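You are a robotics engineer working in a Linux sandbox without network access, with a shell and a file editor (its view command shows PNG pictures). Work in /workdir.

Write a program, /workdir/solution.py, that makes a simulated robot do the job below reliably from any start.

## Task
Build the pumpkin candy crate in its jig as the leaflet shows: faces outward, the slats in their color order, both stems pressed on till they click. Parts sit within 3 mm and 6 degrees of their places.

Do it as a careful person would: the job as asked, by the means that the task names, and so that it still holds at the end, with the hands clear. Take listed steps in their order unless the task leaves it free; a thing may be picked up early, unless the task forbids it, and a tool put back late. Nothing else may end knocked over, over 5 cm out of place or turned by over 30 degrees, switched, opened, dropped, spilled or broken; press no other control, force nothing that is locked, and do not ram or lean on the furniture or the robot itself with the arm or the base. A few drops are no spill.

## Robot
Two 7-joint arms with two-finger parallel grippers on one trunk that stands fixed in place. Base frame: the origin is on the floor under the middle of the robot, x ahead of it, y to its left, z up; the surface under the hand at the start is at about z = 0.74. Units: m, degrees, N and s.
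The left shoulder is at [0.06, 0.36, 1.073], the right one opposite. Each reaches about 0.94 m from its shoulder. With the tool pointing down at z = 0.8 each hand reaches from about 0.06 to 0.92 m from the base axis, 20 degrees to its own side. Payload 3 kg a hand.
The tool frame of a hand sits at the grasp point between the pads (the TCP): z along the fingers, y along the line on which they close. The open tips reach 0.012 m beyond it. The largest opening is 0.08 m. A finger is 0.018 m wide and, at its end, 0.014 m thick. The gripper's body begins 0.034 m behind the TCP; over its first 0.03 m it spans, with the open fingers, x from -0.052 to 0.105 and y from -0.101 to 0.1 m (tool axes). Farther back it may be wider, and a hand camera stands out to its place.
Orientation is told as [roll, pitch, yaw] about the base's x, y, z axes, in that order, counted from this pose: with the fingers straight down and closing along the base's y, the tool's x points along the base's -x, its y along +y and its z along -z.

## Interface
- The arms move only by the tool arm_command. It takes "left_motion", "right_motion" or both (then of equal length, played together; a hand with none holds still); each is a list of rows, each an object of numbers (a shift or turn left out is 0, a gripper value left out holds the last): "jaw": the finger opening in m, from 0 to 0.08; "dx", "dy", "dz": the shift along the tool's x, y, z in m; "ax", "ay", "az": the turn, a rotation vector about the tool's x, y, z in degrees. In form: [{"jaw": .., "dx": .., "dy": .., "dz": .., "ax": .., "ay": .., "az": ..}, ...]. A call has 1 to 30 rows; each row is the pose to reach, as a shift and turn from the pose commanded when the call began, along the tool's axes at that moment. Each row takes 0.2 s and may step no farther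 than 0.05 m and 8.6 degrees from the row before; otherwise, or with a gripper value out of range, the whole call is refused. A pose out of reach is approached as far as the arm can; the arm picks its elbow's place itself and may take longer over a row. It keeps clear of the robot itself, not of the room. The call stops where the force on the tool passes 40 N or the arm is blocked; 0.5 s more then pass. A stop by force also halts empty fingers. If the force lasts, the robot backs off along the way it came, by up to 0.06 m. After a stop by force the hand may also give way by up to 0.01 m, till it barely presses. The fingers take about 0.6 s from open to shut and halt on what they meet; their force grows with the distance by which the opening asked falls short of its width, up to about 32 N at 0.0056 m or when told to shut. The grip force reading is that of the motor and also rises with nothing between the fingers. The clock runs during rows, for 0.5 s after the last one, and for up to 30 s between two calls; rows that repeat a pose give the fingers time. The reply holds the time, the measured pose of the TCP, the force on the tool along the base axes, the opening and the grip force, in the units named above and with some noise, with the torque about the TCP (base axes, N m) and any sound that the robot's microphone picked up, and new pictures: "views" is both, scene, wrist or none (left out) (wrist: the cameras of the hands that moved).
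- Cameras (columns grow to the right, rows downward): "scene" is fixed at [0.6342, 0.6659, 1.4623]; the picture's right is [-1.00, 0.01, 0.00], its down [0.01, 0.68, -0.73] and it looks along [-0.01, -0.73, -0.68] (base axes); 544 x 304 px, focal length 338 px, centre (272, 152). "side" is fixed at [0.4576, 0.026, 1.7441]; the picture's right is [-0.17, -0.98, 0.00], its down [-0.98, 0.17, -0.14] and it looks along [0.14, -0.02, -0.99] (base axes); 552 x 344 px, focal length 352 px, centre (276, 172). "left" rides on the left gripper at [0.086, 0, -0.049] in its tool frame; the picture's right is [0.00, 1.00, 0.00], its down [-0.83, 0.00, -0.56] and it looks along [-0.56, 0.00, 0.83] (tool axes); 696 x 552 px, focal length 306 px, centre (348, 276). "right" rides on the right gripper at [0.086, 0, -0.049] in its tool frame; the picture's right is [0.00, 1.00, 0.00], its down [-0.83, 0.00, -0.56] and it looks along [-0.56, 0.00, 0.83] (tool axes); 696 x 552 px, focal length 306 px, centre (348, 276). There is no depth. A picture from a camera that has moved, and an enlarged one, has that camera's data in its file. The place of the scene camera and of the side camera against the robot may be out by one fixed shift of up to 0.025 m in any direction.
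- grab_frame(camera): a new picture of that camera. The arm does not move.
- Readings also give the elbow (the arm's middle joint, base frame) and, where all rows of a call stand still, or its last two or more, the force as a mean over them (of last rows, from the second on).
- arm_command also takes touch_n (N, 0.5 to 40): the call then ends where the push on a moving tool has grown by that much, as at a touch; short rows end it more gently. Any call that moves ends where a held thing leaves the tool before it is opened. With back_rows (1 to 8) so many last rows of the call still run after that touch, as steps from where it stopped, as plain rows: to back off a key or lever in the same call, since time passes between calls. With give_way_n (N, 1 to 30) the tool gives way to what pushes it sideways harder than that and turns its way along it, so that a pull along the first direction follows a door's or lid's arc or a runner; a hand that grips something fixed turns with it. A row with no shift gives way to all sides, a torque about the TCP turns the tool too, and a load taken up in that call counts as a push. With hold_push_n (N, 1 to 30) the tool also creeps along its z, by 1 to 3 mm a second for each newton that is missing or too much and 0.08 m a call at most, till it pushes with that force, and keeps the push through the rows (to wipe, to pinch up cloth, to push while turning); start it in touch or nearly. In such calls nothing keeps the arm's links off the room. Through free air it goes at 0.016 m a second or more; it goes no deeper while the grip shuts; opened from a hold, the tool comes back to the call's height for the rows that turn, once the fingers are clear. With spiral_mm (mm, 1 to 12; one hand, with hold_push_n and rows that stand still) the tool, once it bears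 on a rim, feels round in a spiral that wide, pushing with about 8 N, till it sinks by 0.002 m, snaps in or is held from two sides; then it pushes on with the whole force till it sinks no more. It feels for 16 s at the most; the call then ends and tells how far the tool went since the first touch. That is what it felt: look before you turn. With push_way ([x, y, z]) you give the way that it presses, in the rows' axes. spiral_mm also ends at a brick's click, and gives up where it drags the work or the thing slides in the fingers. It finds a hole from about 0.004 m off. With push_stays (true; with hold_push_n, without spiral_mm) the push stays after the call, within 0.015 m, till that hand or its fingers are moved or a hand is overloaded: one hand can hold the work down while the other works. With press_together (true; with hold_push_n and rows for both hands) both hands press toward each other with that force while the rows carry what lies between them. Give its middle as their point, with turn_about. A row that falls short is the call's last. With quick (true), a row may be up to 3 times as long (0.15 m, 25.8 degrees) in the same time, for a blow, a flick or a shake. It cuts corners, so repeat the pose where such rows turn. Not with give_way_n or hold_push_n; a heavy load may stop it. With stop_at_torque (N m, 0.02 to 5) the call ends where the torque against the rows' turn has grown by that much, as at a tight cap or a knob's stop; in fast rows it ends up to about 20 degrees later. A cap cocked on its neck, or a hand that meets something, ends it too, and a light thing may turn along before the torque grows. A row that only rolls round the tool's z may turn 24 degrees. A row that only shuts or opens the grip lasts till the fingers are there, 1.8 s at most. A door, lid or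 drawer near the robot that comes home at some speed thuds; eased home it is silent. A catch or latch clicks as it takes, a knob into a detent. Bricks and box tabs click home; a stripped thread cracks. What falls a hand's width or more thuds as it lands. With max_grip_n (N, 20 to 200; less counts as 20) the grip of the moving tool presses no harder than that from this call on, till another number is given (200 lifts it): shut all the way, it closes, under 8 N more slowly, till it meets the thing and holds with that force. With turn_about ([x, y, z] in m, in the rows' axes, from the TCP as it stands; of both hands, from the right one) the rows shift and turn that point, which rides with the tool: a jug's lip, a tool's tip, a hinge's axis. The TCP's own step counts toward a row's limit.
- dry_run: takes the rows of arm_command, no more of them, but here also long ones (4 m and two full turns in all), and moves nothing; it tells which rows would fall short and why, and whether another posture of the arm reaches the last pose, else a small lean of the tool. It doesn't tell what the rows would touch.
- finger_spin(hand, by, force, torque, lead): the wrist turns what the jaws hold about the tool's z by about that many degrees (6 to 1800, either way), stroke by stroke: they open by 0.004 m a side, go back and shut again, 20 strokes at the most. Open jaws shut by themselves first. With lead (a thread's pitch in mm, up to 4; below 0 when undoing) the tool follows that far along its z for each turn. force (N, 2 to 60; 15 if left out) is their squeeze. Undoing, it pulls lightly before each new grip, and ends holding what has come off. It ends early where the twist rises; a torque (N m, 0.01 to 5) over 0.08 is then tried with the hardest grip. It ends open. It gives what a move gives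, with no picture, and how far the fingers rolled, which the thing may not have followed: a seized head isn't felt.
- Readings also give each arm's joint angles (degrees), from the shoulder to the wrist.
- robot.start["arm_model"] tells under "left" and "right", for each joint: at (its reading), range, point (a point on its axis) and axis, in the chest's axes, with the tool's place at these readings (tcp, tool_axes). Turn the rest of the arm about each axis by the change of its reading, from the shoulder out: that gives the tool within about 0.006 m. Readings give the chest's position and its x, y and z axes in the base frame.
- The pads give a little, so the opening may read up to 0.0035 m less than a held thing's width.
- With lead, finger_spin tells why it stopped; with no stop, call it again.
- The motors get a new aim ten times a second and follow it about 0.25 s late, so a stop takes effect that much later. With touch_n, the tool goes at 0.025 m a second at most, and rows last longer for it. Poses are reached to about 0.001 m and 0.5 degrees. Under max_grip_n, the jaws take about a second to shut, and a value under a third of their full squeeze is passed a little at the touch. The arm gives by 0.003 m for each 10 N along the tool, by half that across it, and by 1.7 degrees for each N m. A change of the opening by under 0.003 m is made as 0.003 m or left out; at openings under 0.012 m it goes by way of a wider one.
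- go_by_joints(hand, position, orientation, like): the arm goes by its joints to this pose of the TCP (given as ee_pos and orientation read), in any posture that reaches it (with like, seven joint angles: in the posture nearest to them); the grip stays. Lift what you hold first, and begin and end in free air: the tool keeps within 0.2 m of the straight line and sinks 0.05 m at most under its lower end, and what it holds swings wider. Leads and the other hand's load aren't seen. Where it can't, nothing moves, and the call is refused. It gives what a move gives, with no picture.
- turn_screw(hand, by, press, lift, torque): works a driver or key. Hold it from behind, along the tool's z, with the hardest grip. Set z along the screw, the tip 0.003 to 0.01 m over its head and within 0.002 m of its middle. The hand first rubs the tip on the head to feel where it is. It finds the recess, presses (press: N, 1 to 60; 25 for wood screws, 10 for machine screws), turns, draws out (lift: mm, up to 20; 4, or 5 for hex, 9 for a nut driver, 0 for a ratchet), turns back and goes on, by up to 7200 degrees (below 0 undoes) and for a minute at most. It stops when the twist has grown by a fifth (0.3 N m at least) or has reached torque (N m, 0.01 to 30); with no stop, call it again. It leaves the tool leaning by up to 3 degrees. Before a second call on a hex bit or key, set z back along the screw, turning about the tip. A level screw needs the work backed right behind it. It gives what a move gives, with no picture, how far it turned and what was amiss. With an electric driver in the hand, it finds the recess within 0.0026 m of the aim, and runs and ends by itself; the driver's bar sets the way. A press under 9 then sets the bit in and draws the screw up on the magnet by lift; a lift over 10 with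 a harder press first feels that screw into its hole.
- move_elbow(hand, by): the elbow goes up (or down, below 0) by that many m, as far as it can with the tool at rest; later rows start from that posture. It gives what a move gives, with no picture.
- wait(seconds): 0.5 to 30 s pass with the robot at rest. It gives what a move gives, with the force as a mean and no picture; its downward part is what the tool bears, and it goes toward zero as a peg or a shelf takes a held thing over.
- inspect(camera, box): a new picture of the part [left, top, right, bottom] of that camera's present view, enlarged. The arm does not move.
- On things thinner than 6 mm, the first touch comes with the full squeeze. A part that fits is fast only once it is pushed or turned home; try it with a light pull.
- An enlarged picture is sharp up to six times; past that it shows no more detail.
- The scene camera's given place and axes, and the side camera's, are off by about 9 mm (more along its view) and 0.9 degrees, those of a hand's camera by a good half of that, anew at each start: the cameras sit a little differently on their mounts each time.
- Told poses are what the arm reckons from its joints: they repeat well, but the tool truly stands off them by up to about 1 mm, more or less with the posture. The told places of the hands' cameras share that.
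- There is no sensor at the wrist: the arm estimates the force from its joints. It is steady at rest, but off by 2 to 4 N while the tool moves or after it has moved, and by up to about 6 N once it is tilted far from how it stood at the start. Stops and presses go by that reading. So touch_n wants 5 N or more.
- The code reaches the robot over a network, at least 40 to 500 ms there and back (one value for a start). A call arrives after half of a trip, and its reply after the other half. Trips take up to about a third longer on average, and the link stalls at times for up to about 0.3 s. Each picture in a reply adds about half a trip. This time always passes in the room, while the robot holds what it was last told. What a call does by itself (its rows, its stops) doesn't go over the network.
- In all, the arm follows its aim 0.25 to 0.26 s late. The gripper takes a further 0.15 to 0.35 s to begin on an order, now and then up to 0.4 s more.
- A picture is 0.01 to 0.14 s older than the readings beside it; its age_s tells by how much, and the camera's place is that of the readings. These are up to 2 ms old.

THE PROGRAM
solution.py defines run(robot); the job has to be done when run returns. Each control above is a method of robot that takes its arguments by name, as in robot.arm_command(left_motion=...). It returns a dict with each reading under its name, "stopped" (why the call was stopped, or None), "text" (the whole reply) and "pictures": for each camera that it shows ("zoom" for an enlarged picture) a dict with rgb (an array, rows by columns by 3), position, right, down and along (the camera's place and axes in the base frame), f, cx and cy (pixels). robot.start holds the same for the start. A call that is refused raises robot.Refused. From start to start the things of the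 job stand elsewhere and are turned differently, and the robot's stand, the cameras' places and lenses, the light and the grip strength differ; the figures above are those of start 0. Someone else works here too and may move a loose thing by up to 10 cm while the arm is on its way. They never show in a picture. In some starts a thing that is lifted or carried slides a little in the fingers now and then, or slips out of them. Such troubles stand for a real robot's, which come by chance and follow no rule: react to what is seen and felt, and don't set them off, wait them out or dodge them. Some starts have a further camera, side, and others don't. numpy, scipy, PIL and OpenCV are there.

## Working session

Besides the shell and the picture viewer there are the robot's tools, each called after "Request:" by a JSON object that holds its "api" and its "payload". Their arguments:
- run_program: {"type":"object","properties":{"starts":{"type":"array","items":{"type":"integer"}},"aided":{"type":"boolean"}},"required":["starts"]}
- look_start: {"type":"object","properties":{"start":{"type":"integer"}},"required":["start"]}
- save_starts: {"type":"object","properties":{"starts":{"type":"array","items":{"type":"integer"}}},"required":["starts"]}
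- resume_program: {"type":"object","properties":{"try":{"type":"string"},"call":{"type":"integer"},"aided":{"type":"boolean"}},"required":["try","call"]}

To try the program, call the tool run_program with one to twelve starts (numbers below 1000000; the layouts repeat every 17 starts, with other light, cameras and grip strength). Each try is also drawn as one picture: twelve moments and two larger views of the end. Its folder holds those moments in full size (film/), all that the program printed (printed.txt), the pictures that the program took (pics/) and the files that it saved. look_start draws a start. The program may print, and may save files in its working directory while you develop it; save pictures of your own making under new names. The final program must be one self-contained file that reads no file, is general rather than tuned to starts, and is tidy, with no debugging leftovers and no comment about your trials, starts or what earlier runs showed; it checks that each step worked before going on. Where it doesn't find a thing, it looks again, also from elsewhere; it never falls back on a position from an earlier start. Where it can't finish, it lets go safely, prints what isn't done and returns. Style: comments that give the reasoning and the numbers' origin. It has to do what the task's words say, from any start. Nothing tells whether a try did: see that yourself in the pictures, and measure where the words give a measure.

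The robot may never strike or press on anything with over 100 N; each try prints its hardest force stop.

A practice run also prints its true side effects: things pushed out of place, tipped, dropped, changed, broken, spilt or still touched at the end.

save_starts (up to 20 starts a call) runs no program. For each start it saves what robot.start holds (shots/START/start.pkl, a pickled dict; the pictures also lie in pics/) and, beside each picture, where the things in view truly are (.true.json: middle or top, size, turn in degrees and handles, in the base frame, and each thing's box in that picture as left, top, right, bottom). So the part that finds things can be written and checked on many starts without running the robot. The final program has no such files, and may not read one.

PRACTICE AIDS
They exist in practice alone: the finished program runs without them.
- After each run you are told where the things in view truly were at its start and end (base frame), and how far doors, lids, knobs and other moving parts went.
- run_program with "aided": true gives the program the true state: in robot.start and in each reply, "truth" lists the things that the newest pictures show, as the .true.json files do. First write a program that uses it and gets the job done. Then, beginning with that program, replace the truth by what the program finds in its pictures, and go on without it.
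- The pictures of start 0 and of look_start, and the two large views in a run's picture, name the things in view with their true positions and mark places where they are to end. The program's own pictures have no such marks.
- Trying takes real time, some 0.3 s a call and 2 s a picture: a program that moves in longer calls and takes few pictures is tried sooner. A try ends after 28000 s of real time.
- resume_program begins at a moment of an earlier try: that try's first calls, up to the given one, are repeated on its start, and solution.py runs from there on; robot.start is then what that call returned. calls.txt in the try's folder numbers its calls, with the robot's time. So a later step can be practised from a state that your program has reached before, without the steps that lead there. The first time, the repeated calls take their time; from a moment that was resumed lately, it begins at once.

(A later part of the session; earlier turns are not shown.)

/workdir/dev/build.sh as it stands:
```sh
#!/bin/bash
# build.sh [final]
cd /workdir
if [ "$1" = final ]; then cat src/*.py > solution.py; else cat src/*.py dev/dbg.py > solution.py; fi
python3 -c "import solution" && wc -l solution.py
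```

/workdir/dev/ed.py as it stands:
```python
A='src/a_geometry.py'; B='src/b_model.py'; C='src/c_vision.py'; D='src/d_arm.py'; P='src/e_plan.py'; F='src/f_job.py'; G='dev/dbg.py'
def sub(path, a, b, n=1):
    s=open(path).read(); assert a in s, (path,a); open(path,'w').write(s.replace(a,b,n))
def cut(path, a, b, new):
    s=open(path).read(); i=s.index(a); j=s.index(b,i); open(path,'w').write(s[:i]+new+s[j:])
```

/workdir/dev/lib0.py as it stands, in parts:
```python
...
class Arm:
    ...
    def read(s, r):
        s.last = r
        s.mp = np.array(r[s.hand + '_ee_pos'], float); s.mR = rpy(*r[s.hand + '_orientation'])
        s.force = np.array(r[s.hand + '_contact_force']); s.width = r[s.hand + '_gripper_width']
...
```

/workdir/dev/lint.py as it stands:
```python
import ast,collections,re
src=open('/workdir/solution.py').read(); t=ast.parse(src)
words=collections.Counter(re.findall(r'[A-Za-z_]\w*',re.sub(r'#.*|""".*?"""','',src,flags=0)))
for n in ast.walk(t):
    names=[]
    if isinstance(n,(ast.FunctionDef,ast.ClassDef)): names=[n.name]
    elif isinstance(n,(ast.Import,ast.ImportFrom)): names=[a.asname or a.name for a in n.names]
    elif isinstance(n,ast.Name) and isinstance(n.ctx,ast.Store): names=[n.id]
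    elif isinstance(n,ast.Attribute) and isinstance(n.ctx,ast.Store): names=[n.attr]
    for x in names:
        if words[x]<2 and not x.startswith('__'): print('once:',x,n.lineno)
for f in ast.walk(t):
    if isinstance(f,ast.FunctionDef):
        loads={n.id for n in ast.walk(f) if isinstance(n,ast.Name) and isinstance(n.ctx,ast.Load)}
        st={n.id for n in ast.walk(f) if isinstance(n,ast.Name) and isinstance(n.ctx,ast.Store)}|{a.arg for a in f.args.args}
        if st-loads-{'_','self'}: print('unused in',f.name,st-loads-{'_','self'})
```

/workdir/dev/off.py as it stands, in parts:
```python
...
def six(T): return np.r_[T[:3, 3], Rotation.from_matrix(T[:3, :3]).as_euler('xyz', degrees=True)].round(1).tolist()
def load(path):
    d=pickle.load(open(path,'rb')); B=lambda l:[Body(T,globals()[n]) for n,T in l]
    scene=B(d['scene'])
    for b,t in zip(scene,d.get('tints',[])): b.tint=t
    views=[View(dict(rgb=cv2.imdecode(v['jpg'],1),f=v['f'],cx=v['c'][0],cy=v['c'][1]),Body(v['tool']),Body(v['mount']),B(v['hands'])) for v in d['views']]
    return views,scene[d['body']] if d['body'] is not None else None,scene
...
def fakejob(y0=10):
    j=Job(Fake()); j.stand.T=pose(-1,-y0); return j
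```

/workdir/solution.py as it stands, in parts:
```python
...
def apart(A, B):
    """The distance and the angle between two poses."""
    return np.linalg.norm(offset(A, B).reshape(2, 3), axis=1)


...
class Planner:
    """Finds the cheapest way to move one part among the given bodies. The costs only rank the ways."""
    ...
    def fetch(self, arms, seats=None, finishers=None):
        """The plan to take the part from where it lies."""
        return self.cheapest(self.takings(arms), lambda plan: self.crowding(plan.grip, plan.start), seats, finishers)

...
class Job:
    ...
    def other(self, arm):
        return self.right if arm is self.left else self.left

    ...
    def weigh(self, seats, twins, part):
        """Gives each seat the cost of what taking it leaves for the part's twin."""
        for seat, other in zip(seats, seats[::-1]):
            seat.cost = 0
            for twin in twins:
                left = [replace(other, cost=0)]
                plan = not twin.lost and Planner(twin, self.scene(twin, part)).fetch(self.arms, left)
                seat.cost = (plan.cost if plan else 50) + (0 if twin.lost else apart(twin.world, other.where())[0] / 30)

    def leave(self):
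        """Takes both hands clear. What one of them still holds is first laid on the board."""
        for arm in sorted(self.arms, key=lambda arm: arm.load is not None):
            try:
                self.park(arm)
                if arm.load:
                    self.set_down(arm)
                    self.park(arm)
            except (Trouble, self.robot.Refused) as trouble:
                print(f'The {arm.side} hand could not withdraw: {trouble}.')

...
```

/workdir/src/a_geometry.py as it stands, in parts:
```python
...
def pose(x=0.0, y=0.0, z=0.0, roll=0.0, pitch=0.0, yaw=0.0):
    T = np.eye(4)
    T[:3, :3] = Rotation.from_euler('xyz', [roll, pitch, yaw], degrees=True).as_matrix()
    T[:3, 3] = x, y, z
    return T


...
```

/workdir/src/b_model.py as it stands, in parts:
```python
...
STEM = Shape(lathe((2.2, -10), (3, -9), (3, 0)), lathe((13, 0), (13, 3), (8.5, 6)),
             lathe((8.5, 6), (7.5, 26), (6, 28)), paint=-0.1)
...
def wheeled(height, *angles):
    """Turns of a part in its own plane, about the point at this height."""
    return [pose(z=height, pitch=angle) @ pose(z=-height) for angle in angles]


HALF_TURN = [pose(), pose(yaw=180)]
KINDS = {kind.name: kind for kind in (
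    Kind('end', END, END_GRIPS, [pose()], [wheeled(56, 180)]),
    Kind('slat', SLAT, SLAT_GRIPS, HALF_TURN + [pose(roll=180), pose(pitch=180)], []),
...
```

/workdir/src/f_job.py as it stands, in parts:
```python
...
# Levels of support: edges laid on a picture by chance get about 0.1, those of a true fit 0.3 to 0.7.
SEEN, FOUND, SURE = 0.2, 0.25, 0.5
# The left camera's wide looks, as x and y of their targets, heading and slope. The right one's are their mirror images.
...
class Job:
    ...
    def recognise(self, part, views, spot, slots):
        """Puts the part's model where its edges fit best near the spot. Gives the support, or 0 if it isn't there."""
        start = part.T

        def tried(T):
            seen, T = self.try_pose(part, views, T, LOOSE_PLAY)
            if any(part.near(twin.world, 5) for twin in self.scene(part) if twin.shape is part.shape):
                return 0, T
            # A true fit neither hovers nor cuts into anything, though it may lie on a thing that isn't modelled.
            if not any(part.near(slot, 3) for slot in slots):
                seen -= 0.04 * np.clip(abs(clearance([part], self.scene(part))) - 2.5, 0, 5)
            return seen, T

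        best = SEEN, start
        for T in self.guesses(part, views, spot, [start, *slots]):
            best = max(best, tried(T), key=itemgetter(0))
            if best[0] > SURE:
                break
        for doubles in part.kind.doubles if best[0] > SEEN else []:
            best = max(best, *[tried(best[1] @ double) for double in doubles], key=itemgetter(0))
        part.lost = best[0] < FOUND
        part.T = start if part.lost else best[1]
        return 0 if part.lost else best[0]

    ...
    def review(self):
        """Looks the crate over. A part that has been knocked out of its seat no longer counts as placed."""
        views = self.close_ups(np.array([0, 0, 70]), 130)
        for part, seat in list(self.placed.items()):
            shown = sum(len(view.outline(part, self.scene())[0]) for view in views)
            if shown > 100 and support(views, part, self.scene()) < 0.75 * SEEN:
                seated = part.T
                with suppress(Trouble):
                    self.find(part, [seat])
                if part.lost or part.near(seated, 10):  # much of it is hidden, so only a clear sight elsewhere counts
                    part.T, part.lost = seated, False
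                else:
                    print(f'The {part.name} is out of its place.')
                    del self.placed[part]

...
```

View /tmp/a.png

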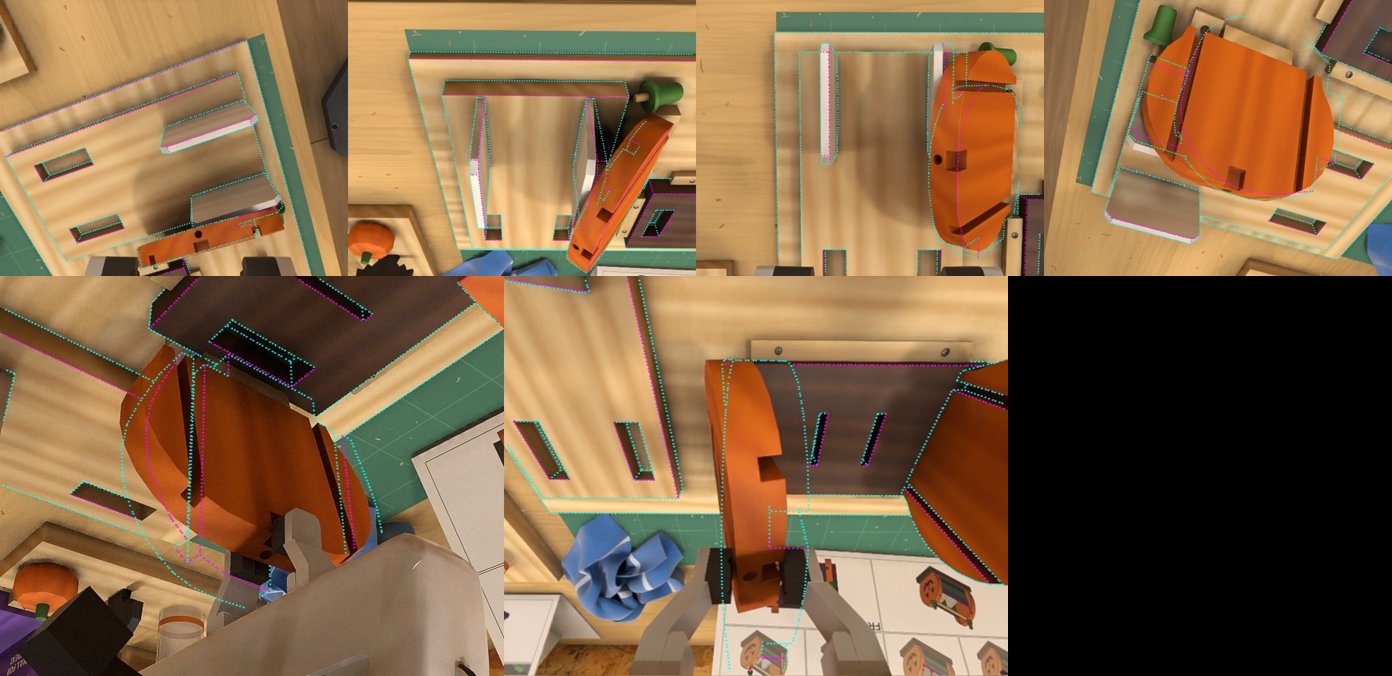

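```bash
cd /workdir && python3 - <<'E'
exec(open('dev/ed.py').read())
sub(B,"[pose()], [wheeled(56, 180)]),","[pose()], [wheeled(56, *range(45, 360, 45)), HALF_TURN[1:], wheeled(56, 180)]),")
sub(F,"SEEN, FOUND, SURE = 0.2, 0.25, 0.5","FAINT, SEEN, FOUND, SURE = 0.15, 0.2, 0.25, 0.5")
sub(F,"best = SEEN, start","best = FAINT, start")
sub(F,"if best[0] > SEEN else []","if best[0] > FAINT else []")
sub(F,"< 0.75 * SEEN:","< FAINT:")
E
awk 'length>120' src/*.py
grep -A1 "close-ups of" runs/037_start98/log.txt | grep -v "^--" | paste - - | grep " end " | sed -E 's/\[ *[0-9]+\] +//g; s/sup.*//' | tr -s ' ' | tr '\n' ';'
cat > /tmp/t3.py <<'E'
exec(open('/workdir/dev/off.py').read())
import warnings; warnings.filterwarnings('ignore')
for a in sys.argv[1:]:
    n,x,y=a.split(',')
    views,body,scene=load(f'/workdir/runs/037_start98/v{n}.pkl')
    j=fakejob(-90); part=j.ends[1]; j.ends[0].T=pose(0,82); j.placed[j.ends[0]]=None
    st=[b for b in scene if b.shape is STEM]
    for s,b in zip(j.stems,st): s.T=b.T; s.lost=False
    part.T=pose(-112,-242,92,yaw=-141); part.lost=True
    t=time.time(); s=j.recognise(part,views,np.array([float(x),float(y),10]),[*part.homes]); print(n,round(s,2),six(part.T),round(time.time()-t),flush=True)
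E
(python3 /tmp/t3.py 037,-114,-243 044,-113,-153 050,-43,-119 > /tmp/a.txt 2>&1 &); python3 /tmp/t3.py 056,-50,-194 063,-114,-243 037,-114,-243; sleep 20; cat /tmp/a.txt
```

```text
close-ups of [-114. -243. 0.] 4	v037 ;close-ups of [-113. -153. 32.] 4	v044 ;close-ups of [ -43. -119. -19.] 4	v050 ;close-ups of [ -50. -194. -5.] 4	v056 ;close-ups of [-114. -243. 0.] 4	v063 ;close-ups of [ -46. -128. -13.] 4	v070 ;close-ups of [-109. -161. 41.] 4	v077 ;close-ups of [ -47. -210. 7.] 4	v084 ;close-ups of [-114. -243. 0.] 4	v091 ;close-ups of [ -46. -128. -14.] 4	v098 ;close-ups of [-117. -156. 25.] 4	v105 ;close-ups of [ -61. -208. 19.] 4	v112 ;close-ups of [-114. -243. 0.] 4	v119 ;close-ups of [-107. -169. 47.] 4	v126 ;close-ups of [ -47. -128. -12.] 4	v133 ;close-ups of [-149. -129. -18.] 4	v140 ;close-ups of [-114. -243. 0.] 4	v146 ;close-ups of [-111. -155. 34.] 4	v153 ;056 0 [-112.0, -242.0, 92.0, 0.0, 0.0, -141.0] 24
063 0.29 [-111.0, -128.4, -2.5, -37.2, -1.3, 179.8] 47
037 0 [-112.0, -242.0, 92.0, 0.0, 0.0, -141.0] 25
037 0 [-112.0, -242.0, 92.0, 0.0, 0.0, -141.0] 23
044 0.31 [-111.1, -128.7, -2.3, -37.1, -1.3, 179.6] 48
050 0 [-112.0, -242.0, 92.0, 0.0, 0.0, -141.0] 25
```

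```bash
cd /workdir && dev/build.sh final && python3 dev/lint.py; diff -r old/src_ctx7b src | grep '^>' | cut -c3-; sed -n 1,30p solution.py; grep -nE "start [0-9]|trial|earlier run|TODO|debug|open\(|pickle|truth" solution.py
```

```text
1804 solution.py
once: run 1797
from itertools import chain, groupby, islice, product, starmap
    if slant < 1:  # by the flange alone, where something stands beside the rest
        flange = put(inv(frame), (0, 0, 1.5))[0]
        found += grips(width, [(k * flange, 5.5, 1 + k) for k in (0.8, 1.4)], range(-30, 31, 15), frame, False)
RIGHTING_GRIPS = grips(25, [(-6, 17, 0)], (-58, -66))
              + RIGHTING_GRIPS + stem_grips(inv(LYING) @ pose(-10, 0, 11)))
    Kind('end', END, END_GRIPS, [pose()], [wheeled(56, *range(45, 360, 45)), HALF_TURN[1:], wheeled(56, 180)]),
        self.laid = []  # the poses at which it has been laid down for a new grip
    def pinch(self, least):
        """Shuts the fingers in their smallest steps of 3 mm, on something that is at least so wide.

        Shut at once, they would shoot a badly met cone off the table.
        """
        for opening in np.arange(self.opening - 3.3, least - 7, -3.3):
            with suppress(Trouble):  # a thing that only shifts between the pads is also told as having left them
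                self.set_jaws(opening)
                if self.opening > opening + 1.5:
                    return self.set_jaws(0)

        """Frees a wrist that has wound up against a stop: up, turning only where it must, then on by the joints."""
        turns = [nudge(np.r_[0, 0, 0, turn]) for turn in 15 * np.vstack([np.zeros(3), np.eye(3), -np.eye(3)])]
        for _ in np.arange(self.tool.world[2, 3], 250, 30):  # by the joints it may sink 50, and the crate is 140 high
            steps = [self.drawn_in(raised(self.tool.world @ turn, 30), 5) for turn in turns]
            if self.move(next(filter(self.reaches, steps), steps[0]), touch=15):
                raise NoWay(f'the {self.side} hand has met something')
        self.go_by_joints(pose(-200, 280 * self.sign, 350, yaw=-45 * self.sign) @ DOWN, self.easy_posture)
    def travel(self, goal, obstacles, jaw=None, hover=False):
        """Goes up, across and down, as low as keeps it 12 mm from everything. To hover, it also ends that clear."""
        def routes(back, top):
            A, B = (raised(T, max(0, top - T[2, 3])) for T in (start, goal))
            yield [A, pose(x=-back) @ A, pose(x=-back) @ B, B] if back else [A, B]  # round by the robot, or straight
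            # A part that slips should not fall far. An upright hand may stay lower if it turns last or first.
            if self.load and not back and max(A[2, 2], B[2, 2]) < -0.85:
                shift = pose(*(B - A)[:3, 3])
                yield from ([A, T, B] for T in (shift @ A, inv(shift) @ B)
                            if self.slack(T) > 20 and self.lean_and_yaw(T)[2] < 150)

        while hover and not free(goal):
            goal = raised(goal, 15)
        heights = np.arange(min(start[2, 3], goal[2, 3]), 420, 15)
        for corners in chain.from_iterable(starmap(routes, product((0, 80, 160), heights))):
        for careful, stretch in groupby(legs, tight):
    def __init__(self, part, bodies, gap=Grip.gap, daring=False):
        """If daring, it takes a plate with the hand rolled off its faces, or a stem even from end to end."""
        skews = (-45, -30, -15, 15, 30, 45) if daring and part.kind.axis is None else (0,)
                # From the flange's rim to the top's is 33. A wider grip bears on the peg's tip, which may glance off.
                self.grips += [replace(grip, cost=grip.cost + 1 + abs(roll) / 4 + 15 * (grip.width > 33.5), true=False)
                               for grip in stem_grips(frame) if daring or grip.width < 33.5]
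            grip.gap = 12 if grip.skew else gap
                cost += 0.03 * spin + 0.003 * apart(here, there)[0] + abs(there[0, 1]) / 5  # best with the palm along y
FAINT, SEEN, FOUND, SURE = 0.15, 0.2, 0.25, 0.5
    def travel(self, arm, goal, jaw=None, hover=False):
        arm.travel(goal, self.obstacles(arm), jaw, hover)
            return self.travel(arm, pose(-130, 270 * arm.sign, 100, yaw=-45 * arm.sign) @ DOWN, hover=True)
        best = FAINT, start
        for doubles in part.kind.doubles if best[0] > FAINT else []:
        # A stem that is met at a slant turns between the pads, to as little as its girth of 22. The pads give by 3.5.
        least = (22 if part in self.stems else grip.width) - 4
        if there and part in self.stems:
            arm.pinch(least)
        elif there:
        if not there or not least < arm.opening < grip.width + 4:
        """Seats at those of the (pose, cost) spots that leave room round the part, best where it has not yet lain."""
        spots = [(T, cost + 20 * sum(apart(T, laid)[0] < 30 for laid in part.laid)) for T, cost in spots]
    def lay_bys(self, stem):
        """Seats on the board at which a hand will have room to lean in over the stem's top and stand it up."""
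        others = [body for body in self.scene(stem) if body in self.fixtures + self.stems]
        planner = Planner(stem, others + [Body(np.eye(4), CRATE)])
        return self.patches(stem, [(T, cost) for T, cost in LAY_BYS if any(
            planner.crowding(grip, T @ turn) < np.inf for grip, turn in product(RIGHTING_GRIPS, HALF_TURN))])

        plan = (part in self.stems and planner.place(arm, self.lay_bys(part))
        part.laid.append(plan.goal())
        The arm itself scatters by more than that, so each time a little more is left to the chamfers.
        for tolerance in (0.4, 0.5, 0.6, 0.7, 0.8, 1.0, 1.2, 1.4):
        return np.abs(part.miss(plan.goal(max(height, 0)))).max() < 3.5  # caught on a rim, it lags by 6 or more
            self.travel(arm, pose(*seat.lead) @ plan.goal() @ inv(part.T), hover=True)
            onward = ({'seats': self.lay_bys(part)} if part in self.stems
            yield Planner(part, self.scene(part), 3.5, daring=True).fetch(self.arms)
        now, later = (Planner(stem, bodies, daring=True).fetch(self.arms, self.lay_bys(stem))
            if shown > 100 and support(views, part, self.scene()) < FAINT:
                seat.cost = (plan.cost if plan else 50) + (0 if twin.lost else apart(twin.world, other.where())[0] / 30)
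"""Builds the pumpkin candy crate in its jig.

The program keeps a model of the kit and fits its edges to the hand cameras' pictures. Each part
is picked by whichever hand and grip has room, lined up over its seat under both cameras, lowered,
and looked at again before the next one is begun.

Lengths are in mm and angles in degrees. Places are in the kit's frame: its origin is the middle
of the crate floor's top, y runs along the floor toward the slat rails, and z is up.
"""
from contextlib import suppress
from dataclasses import dataclass, replace
from functools import partial
from itertools import chain, groupby, islice, product, starmap
from operator import attrgetter, itemgetter

import cv2
import numpy as np
from scipy.ndimage import gaussian_filter1d
from scipy.optimize import linprog
from scipy.spatial import ConvexHull
from scipy.spatial.transform import Rotation

RNG = np.random.default_rng(0)


class Trouble(Exception):
    """A step did not come out as it should."""


class NoWay(Trouble):
```

```bash
cd /workdir && python3 - <<'E'
exec(open('dev/ed.py').read())
cut(F,"                left = [replace(other, cost=0)]","\n    def leave","""                if not twin.lost:
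                    plan = Planner(twin, self.scene(twin, part)).fetch(self.arms, [replace(other, cost=0)])
                    seat.cost = (plan.cost if plan else 50) + apart(twin.world, other.where())[0] / 30
""")
E
awk 'length>120' src/*.py; timeout 200 python3 dev/risk.py 12 7; dev/build.sh final && python3 dev/lint.py; cp solution.py old/final_ctx8b.py; cp -r src old/src_ctx8b
```

```text
12 R15 6s l23>(0,86 h149 e31 r8) l25>(0,-87 h149 e47 r8)
7 R23 10s l23>(0,86 h149 e31 r8) r26>(-191,-85 h22 e22 r8) r25>(0,-86 h149 e49 r7)
total 38
1804 solution.py
once: run 1797
```

Request:
{"api": "run_program", "payload": {"starts": [108,109,110,111,112,113,114,115,116,117,118,119]}}

```text
start 108: the program ran to its end; ended at 1330 s after 667 calls; force stops 0; side effects: none; picture: runs/038_start108/film.png
truly, at the start (base frame, m): pumpkin end middle [0.766, -0.13, 0.815], turned 90.0 degrees; crate divider middle [0.606, -0.13, 0.794], turned -90.0 degrees; pumpkin end middle [0.766, -0.215, 0.815], turned -90.0 degrees; crate divider middle [0.606, -0.215, 0.794], turned -90.0 degrees; black crate slat middle [0.66, 0.295, 0.765], turned -90.0 degrees; black crate slat middle [0.786, 0.295, 0.765], turned -90.0 degrees; green crate slat middle [0.576, 0.295, 0.765], turned -90.0 degrees; green crate slat middle [0.702, 0.295, 0.765], turned -90.0 degrees; purple crate slat middle [0.618, 0.295, 0.765], turned -90.0 degrees; purple crate slat middle [0.744, 0.295, 0.765], turned -90.0 degrees; dowel handle middle [0.595, 0.06, 0.765], turned -90.0 degrees; pumpkin stem middle [0.596, 0.182, 0.772], turned -90.0 degrees; pumpkin stem middle [0.733, -0.287, 0.751], turned -87.0 degrees; pumpkin lid middle [0.786, -0.365, 0.777], turned -90.0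 degrees; crate assembly board middle [0.701, 0.06, 0.753], turned -90.0 degrees; plywood bat middle [0.858, -0.365, 0.776], turned -90.0 degrees
truly, at the end (base frame, m): pumpkin end middle [0.75, 0.142, 0.817], turned 91.0 degrees; crate divider middle [0.75, 0.084, 0.796], turned -90.0 degrees; pumpkin end middle [0.751, -0.021, 0.817], turned -90.0 degrees; crate divider middle [0.75, 0.036, 0.796], turned -90.0 degrees; black crate slat middle [0.702, 0.06, 0.782], turned -90.0 degrees; black crate slat middle [0.798, 0.061, 0.782], turned -90.0 degrees; green crate slat middle [0.702, 0.061, 0.808], turned -90.0 degrees; green crate slat middle [0.798, 0.061, 0.808], turned -90.0 degrees; purple crate slat middle [0.702, 0.06, 0.834], turned -90.0 degrees; purple crate slat middle [0.798, 0.061, 0.834], turned -90.0 degrees; dowel handle middle [0.751, 0.061, 0.873], turned -90.0 degrees; pumpkin stem middle [0.75, 0.147, 0.89], turned -90.0 degrees; pumpkin stem middle [0.751, -0.026, 0.89], turned -73.0 degrees
Trouble with the dowel: it slipped from the fingers.
The crate is built.

start 109: the program ran to its end; ended at 1250 s after 615 calls; force stops 0; side effects: none; picture: runs/038_start109/film.png
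truly, at the start (base frame, m): pumpkin end middle [0.766, -0.28, 0.815], turned 90.0 degrees; crate divider middle [0.606, -0.28, 0.794], turned -90.0 degrees; pumpkin end middle [0.766, -0.365, 0.815], turned -90.0 degrees; crate divider middle [0.606, -0.365, 0.794], turned -90.0 degrees; black crate slat middle [0.66, 0.145, 0.765], turned -90.0 degrees; black crate slat middle [0.786, 0.145, 0.765], turned -90.0 degrees; green crate slat middle [0.576, 0.145, 0.765], turned -90.0 degrees; green crate slat middle [0.702, 0.145, 0.765], turned -90.0 degrees; purple crate slat middle [0.618, 0.145, 0.765], turned -90.0 degrees; purple crate slat middle [0.744, 0.145, 0.765], turned -90.0 degrees; dowel handle middle [0.595, -0.09, 0.765], turned -90.0 degrees; pumpkin stem middle [0.596, 0.032, 0.772], turned -90.0 degrees; pumpkin stem middle [0.52, -0.316, 0.751], turned 176.0 degrees; crate assembly board middle [0.701, -0.09, 0.753], turned -90.0 degrees; crate floor middle [0.751, -0.09, 0.759], turned -90.0 degrees; pumpkin lid middle [0.786, -0.515, 0.777], turned -90.0 degrees
truly, at the end (base frame, m): pumpkin end middle [0.751, -0.008, 0.817], turned 90.0 degrees; crate divider middle [0.751, -0.066, 0.796], turned -90.0 degrees; pumpkin end middle [0.751, -0.171, 0.817], turned -90.0 degrees; crate divider middle [0.751, -0.113, 0.796], turned -90.0 degrees; black crate slat middle [0.799, -0.089, 0.782], turned -90.0 degrees; black crate slat middle [0.703, -0.089, 0.782], turned -90.0 degrees; green crate slat middle [0.799, -0.089, 0.808], turned -90.0 degrees; green crate slat middle [0.703, -0.089, 0.808], turned -90.0 degrees; purple crate slat middle [0.799, -0.09, 0.834], turned -90.0 degrees; purple crate slat middle [0.703, -0.089, 0.834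], turned -90.0 degrees; dowel handle middle [0.751, -0.089, 0.873], turned -90.0 degrees; pumpkin stem middle [0.751, -0.003, 0.89], turned -91.0 degrees; pumpkin stem middle [0.751, -0.176, 0.89], turned -44.0 degrees
The crate is built.

start 110: the program ran to its end; ended at 1110 s after 602 calls; force stops 0; side effects: none; picture: runs/038_start110/film.png
truly, at the start (base frame, m): pumpkin end middle [0.766, -0.28, 0.815], turned 90.0 degrees; crate divider middle [0.606, -0.28, 0.794], turned -90.0 degrees; pumpkin end middle [0.766, -0.365, 0.815], turned -90.0 degrees; crate divider middle [0.606, -0.365, 0.794], turned -90.0 degrees; black crate slat middle [0.66, 0.145, 0.765], turned -90.0 degrees; black crate slat middle [0.786, 0.145, 0.765], turned -90.0 degrees; green crate slat middle [0.576, 0.145, 0.765], turned -90.0 degrees; green crate slat middle [0.702, 0.145, 0.765], turned -90.0 degrees; purple crate slat middle [0.618, 0.145, 0.765], turned -90.0 degrees; purple crate slat middle [0.744, 0.145, 0.765], turned -90.0 degrees; dowel handle middle [0.595, -0.09, 0.765], turned -90.0 degrees; pumpkin stem middle [0.596, 0.032, 0.772], turned -90.0 degrees; pumpkin stem middle [0.568, -0.166, 0.76], turned 113.0 degrees; folded orange t-shirt middle [0.706, 0.396, 0.771], turned -89.0 degrees; folded orange t-shirt middle [0.716, 0.4, 0.75], turned -91.0 degrees; crate assembly board middle [0.701, -0.09, 0.753], turned -90.0 degrees
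truly, at the end (base frame, m): pumpkin end middle [0.751, -0.007, 0.817], turned 90.0 degrees; crate divider middle [0.751, -0.065, 0.796], turned -90.0 degrees; pumpkin end middle [0.751, -0.171, 0.817], turned -90.0 degrees; crate divider middle [0.751, -0.113, 0.796], turned -90.0 degrees; black crate slat middle [0.799, -0.089, 0.782], turned -90.0 degrees; black crate slat middle [0.703, -0.089, 0.782], turned -90.0 degrees; green crate slat middle [0.799, -0.088, 0.808], turned -90.0 degrees; green crate slat middle [0.703, -0.089, 0.808], turned -90.0 degrees; purple crate slat middle [0.799, -0.088, 0.834], turned -90.0 degrees; purple crate slat middle [0.703, -0.089, 0.834], turned -90.0 degrees; dowel handle middle [0.752, -0.089, 0.873], turned -90.0 degrees; pumpkin stem middle [0.751, -0.003, 0.89], turned -90.0 degrees; pumpkin stem middle [0.751, -0.175, 0.89], turned 136.0 degrees
The crate is built.

start 111: the program ran to its end; ended at 1176 s after 624 calls; force stops 0; side effects: none; picture: runs/038_start111/film.png
truly, at the start (base frame, m): pumpkin end middle [0.766, -0.13, 0.815], turned 90.0 degrees; crate divider middle [0.606, -0.13, 0.794], turned -90.0 degrees; pumpkin end middle [0.766, -0.215, 0.815], turned -90.0 degrees; crate divider middle [0.606, -0.215, 0.794], turned -90.0 degrees; black crate slat middle [0.66, 0.295, 0.765], turned -90.0 degrees; black crate slat middle [0.786, 0.295, 0.765], turned -90.0 degrees; green crate slat middle [0.576, 0.295, 0.765], turned -90.0 degrees; green crate slat middle [0.702, 0.295, 0.765], turned -90.0 degrees; purple crate slat middle [0.618, 0.295, 0.765], turned -90.0 degrees; purple crate slat middle [0.744, 0.295, 0.765], turned -90.0 degrees; dowel handle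 middle [0.595, 0.06, 0.765], turned -90.0 degrees; pumpkin stem middle [0.596, 0.182, 0.772], turned -90.0 degrees; pumpkin stem middle [0.645, -0.055, 0.76], turned 164.0 degrees; crate floor middle [0.751, 0.06, 0.759], turned -90.0 degrees; crate assembly board middle [0.701, 0.06, 0.753], turned -90.0 degrees; pumpkin lid middle [0.786, -0.365, 0.777], turned -90.0 degrees
truly, at the end (base frame, m): pumpkin end middle [0.751, 0.143, 0.817], turned 90.0 degrees; crate divider middle [0.751, 0.085, 0.796], turned -90.0 degrees; pumpkin end middle [0.751, -0.021, 0.817], turned -90.0 degrees; crate divider middle [0.751, 0.037, 0.796], turned -90.0 degrees; black crate slat middle [0.703, 0.062, 0.782], turned -90.0 degrees; black crate slat middle [0.799, 0.062, 0.782], turned -90.0 degrees; green crate slat middle [0.703, 0.062, 0.808], turned -90.0 degrees; green crate slat middle [0.8, 0.062, 0.808], turned -90.0 degrees; purple crate slat middle [0.703, 0.062, 0.834], turned -90.0 degrees; purple crate slat middle [0.799, 0.062, 0.834], turned -90.0 degrees; dowel handle middle [0.751, 0.062, 0.873], turned -90.0 degrees; pumpkin stem middle [0.751, 0.148, 0.89], turned -89.0 degrees; pumpkin stem middle [0.751, -0.025, 0.89], turned 164.0 degrees
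The crate is built.

start 112: the program ran to its end; ended at 1191 s after 592 calls; force stops 0; side effects: none; picture: runs/038_start112/film.png
truly, at the start (base frame, m): pumpkin end middle [0.766, -0.23, 0.815], turned 90.0 degrees; crate divider middle [0.606, -0.23, 0.794], turned -90.0 degrees; pumpkin end middle [0.766, -0.315, 0.815], turned -90.0 degrees; crate divider middle [0.606, -0.315, 0.794], turned -90.0 degrees; black crate slat middle [0.66, 0.195, 0.765], turned -90.0 degrees; black crate slat middle [0.786, 0.195, 0.765], turned -90.0 degrees; green crate slat middle [0.576, 0.195, 0.765], turned -90.0 degrees; green crate slat middle [0.702, 0.195, 0.765], turned -90.0 degrees; purple crate slat middle [0.618, 0.195, 0.765], turned -90.0 degrees; purple crate slat middle [0.744, 0.195, 0.765], turned -90.0 degrees; dowel handle middle [0.595, -0.04, 0.765], turned -90.0 degrees; pumpkin stem middle [0.596, 0.082, 0.772], turned -90.0 degrees; pumpkin stem middle [0.638, -0.181, 0.76], turned -18.0 degrees; crate floor middle [0.751, -0.04, 0.759], turned -90.0 degrees; crate assembly board middle [0.701, -0.04, 0.753], turned -90.0 degrees; pumpkin lid middle [0.786, -0.465, 0.777], turned -90.0 degrees
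truly, at the end (base frame, m): pumpkin end middle [0.752, 0.043, 0.817], turned 90.0 degrees; crate divider middle [0.751, -0.016, 0.796], turned -90.0 degrees; pumpkin end middle [0.752, -0.121, 0.817], turned -90.0 degrees; crate divider middle [0.751, -0.064, 0.796], turned -90.0 degrees; black crate slat middle [0.8, -0.039, 0.782], turned -90.0 degrees; black crate slat middle [0.704, -0.04, 0.782], turned -90.0 degrees; green crate slat middle [0.8, -0.039, 0.808], turned -90.0 degrees; green crate slat middle [0.704, -0.039, 0.808], turned -90.0 degrees; purple crate slat middle [0.8, -0.039, 0.834], turned -90.0 degrees; purple crate slat middle [0.703, -0.039, 0.834], turned -90.0 degrees; dowel handle middle [0.752, -0.039, 0.873], turned -90.0 degrees; pumpkin stem middle [0.752, 0.047, 0.89], turned -89.0 degrees; pumpkin stem middle [0.752, -0.126, 0.89], turned -106.0 degrees
The crate is built.

start 113: the program ran to its end; ended at 1382 s after 679 calls; force stops 0; side effects: none; picture: runs/038_start113/film.png
truly, at the start (base frame, m): pumpkin end middle [0.766, -0.23, 0.815], turned 90.0 degrees; crate divider middle [0.606, -0.23, 0.794], turned -90.0 degrees; pumpkin end middle [0.766, -0.315, 0.815], turned -90.0 degrees; crate divider middle [0.606, -0.315, 0.794], turned -90.0 degrees; black crate slat middle [0.66, 0.195, 0.765], turned -90.0 degrees; black crate slat middle [0.786, 0.195, 0.765], turned -90.0 degrees; green crate slat middle [0.576, 0.195, 0.765], turned -90.0 degrees; green crate slat middle [0.702, 0.195, 0.765], turned -90.0 degrees; purple crate slat middle [0.618, 0.195, 0.765], turned -90.0 degrees; purple crate slat middle [0.744, 0.195, 0.765], turned -90.0 degrees; dowel handle middle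 [0.595, -0.04, 0.765], turned -90.0 degrees; pumpkin stem middle [0.572, 0.07, 0.76], turned 34.0 degrees; pumpkin stem middle [0.848, -0.177, 0.76], turned 32.0 degrees; pumpkin lid middle [0.786, -0.465, 0.777], turned -90.0 degrees; folded orange t-shirt middle [0.706, 0.446, 0.771], turned -89.0 degrees; crate assembly board middle [0.701, -0.04, 0.753], turned -90.0 degrees
truly, at the end (base frame, m): pumpkin end middle [0.752, 0.042, 0.817], turned 90.0 degrees; crate divider middle [0.751, -0.016, 0.796], turned -90.0 degrees; pumpkin end middle [0.752, -0.121, 0.817], turned -90.0 degrees; crate divider middle [0.751, -0.063, 0.796], turned -90.0 degrees; black crate slat middle [0.8, -0.04, 0.782], turned -90.0 degrees; black crate slat middle [0.704, -0.04, 0.782], turned -90.0 degrees; green crate slat middle [0.8, -0.04, 0.808], turned -90.0 degrees; green crate slat middle [0.704, -0.039, 0.808], turned -90.0 degrees; purple crate slat middle [0.8, -0.04, 0.834], turned -90.0 degrees; purple crate slat middle [0.703, -0.04, 0.834], turned -90.0 degrees; dowel handle middle [0.752, -0.039, 0.873], turned -90.0 degrees; pumpkin stem middle [0.752, -0.126, 0.89], turned -74.0 degrees; pumpkin stem middle [0.752, 0.047, 0.89], turned 105.0 degrees
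The crate is built.

start 114: the program ran to its end; ended at 1224 s after 652 calls; force stops 0; side effects: none; picture: runs/038_start114/film.png
truly, at the start (base frame, m): pumpkin end middle [0.766, -0.28, 0.815], turned 90.0 degrees; crate divider middle [0.606, -0.28, 0.794], turned -90.0 degrees; pumpkin end middle [0.766, -0.365, 0.815], turned -90.0 degrees; crate divider middle [0.606, -0.365, 0.794], turned -90.0 degrees; black crate slat middle [0.66, 0.145, 0.765], turned -90.0 degrees; black crate slat middle [0.786, 0.145, 0.765], turned -90.0 degrees; green crate slat middle [0.576, 0.145, 0.765], turned -90.0 degrees; green crate slat middle [0.702, 0.145, 0.765], turned -90.0 degrees; purple crate slat middle [0.618, 0.145, 0.765], turned -90.0 degrees; purple crate slat middle [0.744, 0.145, 0.765], turned -90.0 degrees; dowel handle middle [0.595, -0.09, 0.765], turned -90.0 degrees; pumpkin stem middle [0.596, 0.032, 0.772], turned -90.0 degrees; pumpkin stem middle [0.55, -0.217, 0.76], turned -116.0 degrees; crate assembly board middle [0.701, -0.09, 0.753], turned -90.0 degrees; crate floor middle [0.751, -0.09, 0.759], turned -90.0 degrees; pumpkin lid middle [0.786, -0.515, 0.777], turned -90.0 degrees
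truly, at the end (base frame, m): pumpkin end middle [0.752, -0.007, 0.817], turned 90.0 degrees; crate divider middle [0.752, -0.065, 0.796], turned -90.0 degrees; pumpkin end middle [0.752, -0.171, 0.817], turned -90.0 degrees; crate divider middle [0.752, -0.113, 0.796], turned -90.0 degrees; black crate slat middle [0.8, -0.089, 0.782], turned -90.0 degrees; black crate slat middle [0.703, -0.089, 0.782], turned -90.0 degrees; green crate slat middle [0.8, -0.089, 0.808], turned -90.0 degrees; green crate slat middle [0.704, -0.089, 0.808], turned -90.0 degrees; purple crate slat middle [0.8, -0.089, 0.834], turned -90.0 degrees; purple crate slat middle [0.703, -0.089, 0.834], turned -90.0 degrees; dowel handle middle [0.752, -0.088, 0.873], turned -90.0 degrees; pumpkin stem middle [0.752, -0.002, 0.89], turned -90.0 degrees; pumpkin stem middle [0.752, -0.175, 0.89], turned 165.0 degrees
Trouble with the black slat: it slipped from the fingers.
Trouble with the black slat: it slipped from the fingers.
The crate is built.

start 115: the program ran to its end; ended at 1194 s after 603 calls; force stops 0; side effects: none; picture: runs/038_start115/film.png
truly, at the start (base frame, m): pumpkin end middle [0.766, -0.28, 0.815], turned 90.0 degrees; crate divider middle [0.606, -0.28, 0.794], turned -90.0 degrees; pumpkin end middle [0.766, -0.365, 0.815], turned -90.0 degrees; crate divider middle [0.606, -0.365, 0.794], turned -90.0 degrees; black crate slat middle [0.66, 0.145, 0.765], turned -90.0 degrees; black crate slat middle [0.786, 0.145, 0.765], turned -90.0 degrees; green crate slat middle [0.576, 0.145, 0.765], turned -90.0 degrees; green crate slat middle [0.702, 0.145, 0.765], turned -90.0 degrees; purple crate slat middle [0.618, 0.145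, 0.765], turned -90.0 degrees; purple crate slat middle [0.744, 0.145, 0.765], turned -90.0 degrees; dowel handle middle [0.595, -0.09, 0.765], turned -90.0 degrees; pumpkin stem middle [0.596, 0.032, 0.772], turned -90.0 degrees; pumpkin stem middle [0.564, -0.226, 0.76], turned 141.0 degrees; crate assembly board middle [0.701, -0.09, 0.753], turned -90.0 degrees; pumpkin lid middle [0.786, -0.515, 0.777], turned -90.0 degrees; crate floor middle [0.751, -0.09, 0.759], turned -90.0 degrees
truly, at the end (base frame, m): pumpkin end middle [0.752, -0.008, 0.817], turned 90.0 degrees; crate divider middle [0.751, -0.066, 0.796], turned -90.0 degrees; pumpkin end middle [0.752, -0.172, 0.817], turned -90.0 degrees; crate divider middle [0.751, -0.114, 0.796], turned -90.0 degrees; black crate slat middle [0.799, -0.09, 0.782], turned -90.0 degrees; black crate slat middle [0.703, -0.091, 0.782], turned -90.0 degrees; green crate slat middle [0.8, -0.091, 0.808], turned -90.0 degrees; green crate slat middle [0.704, -0.09, 0.808], turned -90.0 degrees; purple crate slat middle [0.8, -0.09, 0.834], turned -90.0 degrees; purple crate slat middle [0.704, -0.09, 0.834], turned -90.0 degrees; dowel handle middle [0.751, -0.09, 0.873], turned -90.0 degrees; pumpkin stem middle [0.752, -0.003, 0.89], turned -89.0 degrees; pumpkin stem middle [0.752, -0.176, 0.89], turned 134.0 degrees
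The crate is built.

start 116: the program ran to its end; ended at 2733 s after 1395 calls; force stops 0; side effects: none; picture: runs/038_start116/film.png
truly, at the start (base frame, m): pumpkin end middle [0.766, -0.23, 0.815], turned 90.0 degrees; crate divider middle [0.606, -0.23, 0.794], turned -90.0 degrees; pumpkin end middle [0.766, -0.315, 0.815], turned -90.0 degrees; crate divider middle [0.606, -0.315, 0.794], turned -90.0 degrees; black crate slat middle [0.66, 0.195, 0.765], turned -90.0 degrees; black crate slat middle [0.786, 0.195, 0.765], turned -90.0 degrees; green crate slat middle [0.576, 0.195, 0.765], turned -90.0 degrees; green crate slat middle [0.702, 0.195, 0.765], turned -90.0 degrees; purple crate slat middle [0.618, 0.195, 0.765], turned -90.0 degrees; purple crate slat middle [0.744, 0.195, 0.765], turned -90.0 degrees; dowel handle middle [0.595, -0.04, 0.765], turned -90.0 degrees; pumpkin stem middle [0.596, 0.082, 0.772], turned -90.0 degrees; pumpkin stem middle [0.673, -0.367, 0.76], turned 11.0 degrees; folded orange t-shirt middle [0.706, 0.446, 0.771], turned -89.0 degrees; folded orange t-shirt middle [0.716, 0.45, 0.75], turned -91.0 degrees; crate floor middle [0.751, -0.04, 0.759], turned -90.0 degrees
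truly, at the end (base frame, m): pumpkin end middle [0.75, 0.043, 0.817], turned 90.0 degrees; crate divider middle [0.751, -0.015, 0.796], turned -90.0 degrees; pumpkin end middle [0.751, -0.121, 0.817], turned -90.0 degrees; crate divider middle [0.751, -0.063, 0.796], turned -90.0 degrees; black crate slat middle [0.798, -0.039, 0.782], turned -90.0 degrees; black crate slat middle [0.703, -0.039, 0.782], turned -90.0 degrees; green crate slat middle [0.799, -0.039, 0.808], turned -90.0 degrees; green crate slat middle [0.703, -0.039, 0.808], turned -90.0 degrees; purple crate slat middle [0.702, -0.039, 0.834], turned -90.0 degrees; purple crate slat middle [0.799, -0.039, 0.834], turned -90.0 degrees; dowel handle middle [0.75, -0.039, 0.873], turned -90.0 degrees; pumpkin stem middle [0.75, 0.047, 0.89], turned -90.0 degrees; pumpkin stem middle [0.673, -0.367, 0.76], turned 8.0 degrees
Trouble with the green slat: it is not where it was.
Trouble with the green slat: it is not where it was.
Trouble with the green slat: it is not where it was.
Trouble with the dowel: it is not where it was.
Trouble with the dowel: it is not where it was.
Trouble with the dowel: it is not where it was.
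Trouble with the stem: it is nowhere to be seen.
Trouble with the stem: it is nowhere to be seen.
Trouble with the stem: it is nowhere to be seen.
Trouble with the stem: it is nowhere to be seen.
Trouble with the stem: it is nowhere to be seen.
Trouble with the stem: it is nowhere to be seen.
Trouble with the stem: it is nowhere to be seen.
Giving up: the stem could not be put in place.
Not in place: stem.

start 117: the program ran to its end; ended at 1469 s after 835 calls; force stops 0; side effects: none; picture: runs/038_start117/film.png
truly, at the start (base frame, m): pumpkin end middle [0.766, -0.23, 0.815], turned 90.0 degrees; crate divider middle [0.606, -0.23, 0.794], turned -90.0 degrees; pumpkin end middle [0.766, -0.315, 0.815], turned -90.0 degrees; crate divider middle [0.606, -0.315, 0.794], turned -90.0 degrees; black crate slat middle [0.66, 0.195, 0.765], turned -90.0 degrees; black crate slat middle [0.786, 0.195, 0.765], turned -90.0 degrees; green crate slat middle [0.576, 0.195, 0.765], turned -90.0 degrees; green crate slat middle [0.702, 0.195, 0.765], turned -90.0 degrees; purple crate slat middle [0.618, 0.195, 0.765], turned -90.0 degrees; purple crate slat middle [0.744, 0.195, 0.765], turned -90.0 degrees; dowel handle middle [0.595, -0.04, 0.765], turned -90.0 degrees; pumpkin stem middle [0.596, 0.082, 0.772], turned -90.0 degrees; pumpkin stem middle [0.619, -0.181, 0.761], turned -38.0 degrees; folded orange t-shirt middle [0.706, 0.446, 0.771], turned -89.0 degrees; folded orange t-shirt middle [0.716, 0.45, 0.75], turned -91.0 degrees; crate floor middle [0.751, -0.04, 0.759], turned -90.0 degrees
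truly, at the end (base frame, m): pumpkin end middle [0.752, 0.042, 0.817], turned 90.0 degrees; crate divider middle [0.752, -0.016, 0.796], turned -90.0 degrees; pumpkin end middle [0.752, -0.122, 0.817], turned -90.0 degrees; crate divider middle [0.752, -0.064, 0.796], turned -90.0 degrees; black crate slat middle [0.8, -0.04, 0.782], turned -90.0 degrees; black crate slat middle [0.704, -0.042, 0.782], turned -90.0 degrees; green crate slat middle [0.8, -0.041, 0.808], turned -90.0 degrees; green crate slat middle [0.704, -0.041, 0.808], turned -90.0 degrees; purple crate slat middle [0.704, -0.042, 0.834], turned -90.0 degrees; purple crate slat middle [0.8, -0.04, 0.834], turned -90.0 degrees; dowel handle middle [0.752, -0.04, 0.873], turned -90.0 degrees; pumpkin stem middle [0.752, 0.046, 0.89], turned -59.0 degrees; pumpkin stem middle [0.752, -0.127, 0.89], turned 106.0 degrees
Trouble with the green slat: it slipped from the fingers.
Trouble with the stem: it slipped from the fingers.
Trouble with the stem: it slipped from the fingers.
Trouble with the stem: it is not where it was.
The crate is built.

start 118: the program ran to its end; ended at 1097 s after 628 calls; force stops 0; side effects: none; picture: runs/038_start118/film.png
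truly, at the start (base frame, m): pumpkin end middle [0.766, -0.13, 0.815], turned 90.0 degrees; crate divider middle [0.606, -0.13, 0.794], turned -90.0 degrees; pumpkin end middle [0.766, -0.215, 0.815], turned -90.0 degrees; crate divider middle [0.606, -0.215, 0.794], turned -90.0 degrees; black crate slat middle [0.66, 0.295, 0.765], turned -90.0 degrees; black crate slat middle [0.786, 0.295, 0.765], turned -90.0 degrees; green crate slat middle [0.576, 0.295, 0.765], turned -90.0 degrees; green crate slat middle [0.702, 0.295, 0.765], turned -90.0 degrees; purple crate slat middle [0.618, 0.295, 0.765], turned -90.0 degrees; purple crate slat middle [0.744, 0.295, 0.765], turned -90.0 degrees; dowel handle middle [0.595, 0.06, 0.765], turned -90.0 degrees; pumpkin stem middle [0.596, 0.182, 0.772], turned -90.0 degrees; pumpkin stem middle [0.832, -0.079, 0.76], turned -174.0 degrees; crate assembly board middle [0.701, 0.06, 0.753], turned -90.0 degrees; pumpkin lid middle [0.786, -0.365, 0.777], turned -90.0 degrees
truly, at the end (base frame, m): pumpkin end middle [0.751, 0.143, 0.817], turned 90.0 degrees; crate divider middle [0.751, 0.085, 0.796], turned -90.0 degrees; pumpkin end middle [0.751, -0.021, 0.817], turned -90.0 degrees; crate divider middle [0.751, 0.037, 0.796], turned -90.0 degrees; black crate slat middle [0.703, 0.061, 0.782], turned -90.0 degrees; black crate slat middle [0.799, 0.061, 0.782], turned -90.0 degrees; green crate slat middle [0.703, 0.061, 0.808], turned -90.0 degrees; green crate slat middle [0.799, 0.061, 0.808], turned -90.0 degrees; purple crate slat middle [0.703, 0.061, 0.834], turned -90.0 degrees; purple crate slat middle [0.799, 0.06, 0.834], turned -90.0 degrees; dowel handle middle [0.751, 0.061, 0.873], turned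 -90.0 degrees; pumpkin stem middle [0.751, 0.147, 0.89], turned -90.0 degrees; pumpkin stem middle [0.751, -0.025, 0.89], turned -73.0 degrees
The crate is built.

start 119: the program ran to its end; ended at 1069 s after 597 calls; force stops 0; side effects: none; picture: runs/038_start119/film.png
truly, at the start (base frame, m): pumpkin end middle [0.766, -0.18, 0.815], turned 90.0 degrees; crate divider middle [0.606, -0.18, 0.794], turned -90.0 degrees; pumpkin end middle [0.766, -0.265, 0.815], turned -90.0 degrees; crate divider middle [0.606, -0.265, 0.794], turned -90.0 degrees; black crate slat middle [0.66, 0.245, 0.765], turned -90.0 degrees; black crate slat middle [0.786, 0.245, 0.765], turned -90.0 degrees; green crate slat middle [0.576, 0.245, 0.765], turned -90.0 degrees; green crate slat middle [0.702, 0.245, 0.765], turned -90.0 degrees; purple crate slat middle [0.618, 0.245, 0.765], turned -90.0 degrees; purple crate slat middle [0.744, 0.245, 0.765], turned -90.0 degrees; dowel handle middle [0.595, 0.01, 0.765], turned -90.0 degrees; pumpkin stem middle [0.596, 0.132, 0.772], turned -90.0 degrees; pumpkin stem middle [0.631, -0.102, 0.76], turned 105.0 degrees; crate assembly board middle [0.701, 0.01, 0.753], turned -90.0 degrees; pumpkin lid middle [0.786, -0.415, 0.777], turned -90.0 degrees; folded orange t-shirt middle [0.706, 0.496, 0.771], turned -89.0 degrees
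truly, at the end (base frame, m): pumpkin end middle [0.75, 0.093, 0.817], turned 90.0 degrees; crate divider middle [0.751, 0.035, 0.796], turned 90.0 degrees; pumpkin end middle [0.751, -0.071, 0.817], turned -90.0 degrees; crate divider middle [0.75, -0.013, 0.796], turned -90.0 degrees; black crate slat middle [0.703, 0.011, 0.782], turned -90.0 degrees; black crate slat middle [0.798, 0.012, 0.782], turned -90.0 degrees; green crate slat middle [0.703, 0.01, 0.808], turned -90.0 degrees; green crate slat middle [0.799, 0.011, 0.808], turned -90.0 degrees; purple crate slat middle [0.702, 0.011, 0.834], turned -90.0 degrees; purple crate slat middle [0.798, 0.012, 0.834], turned -90.0 degrees; dowel handle middle [0.75, 0.012, 0.873], turned -90.0 degrees; pumpkin stem middle [0.75, 0.097, 0.89], turned -90.0 degrees; pumpkin stem middle [0.751, -0.075, 0.89], turned -165.0 degrees
Trouble with the divider: the left arm fell short.
The crate is built.
```

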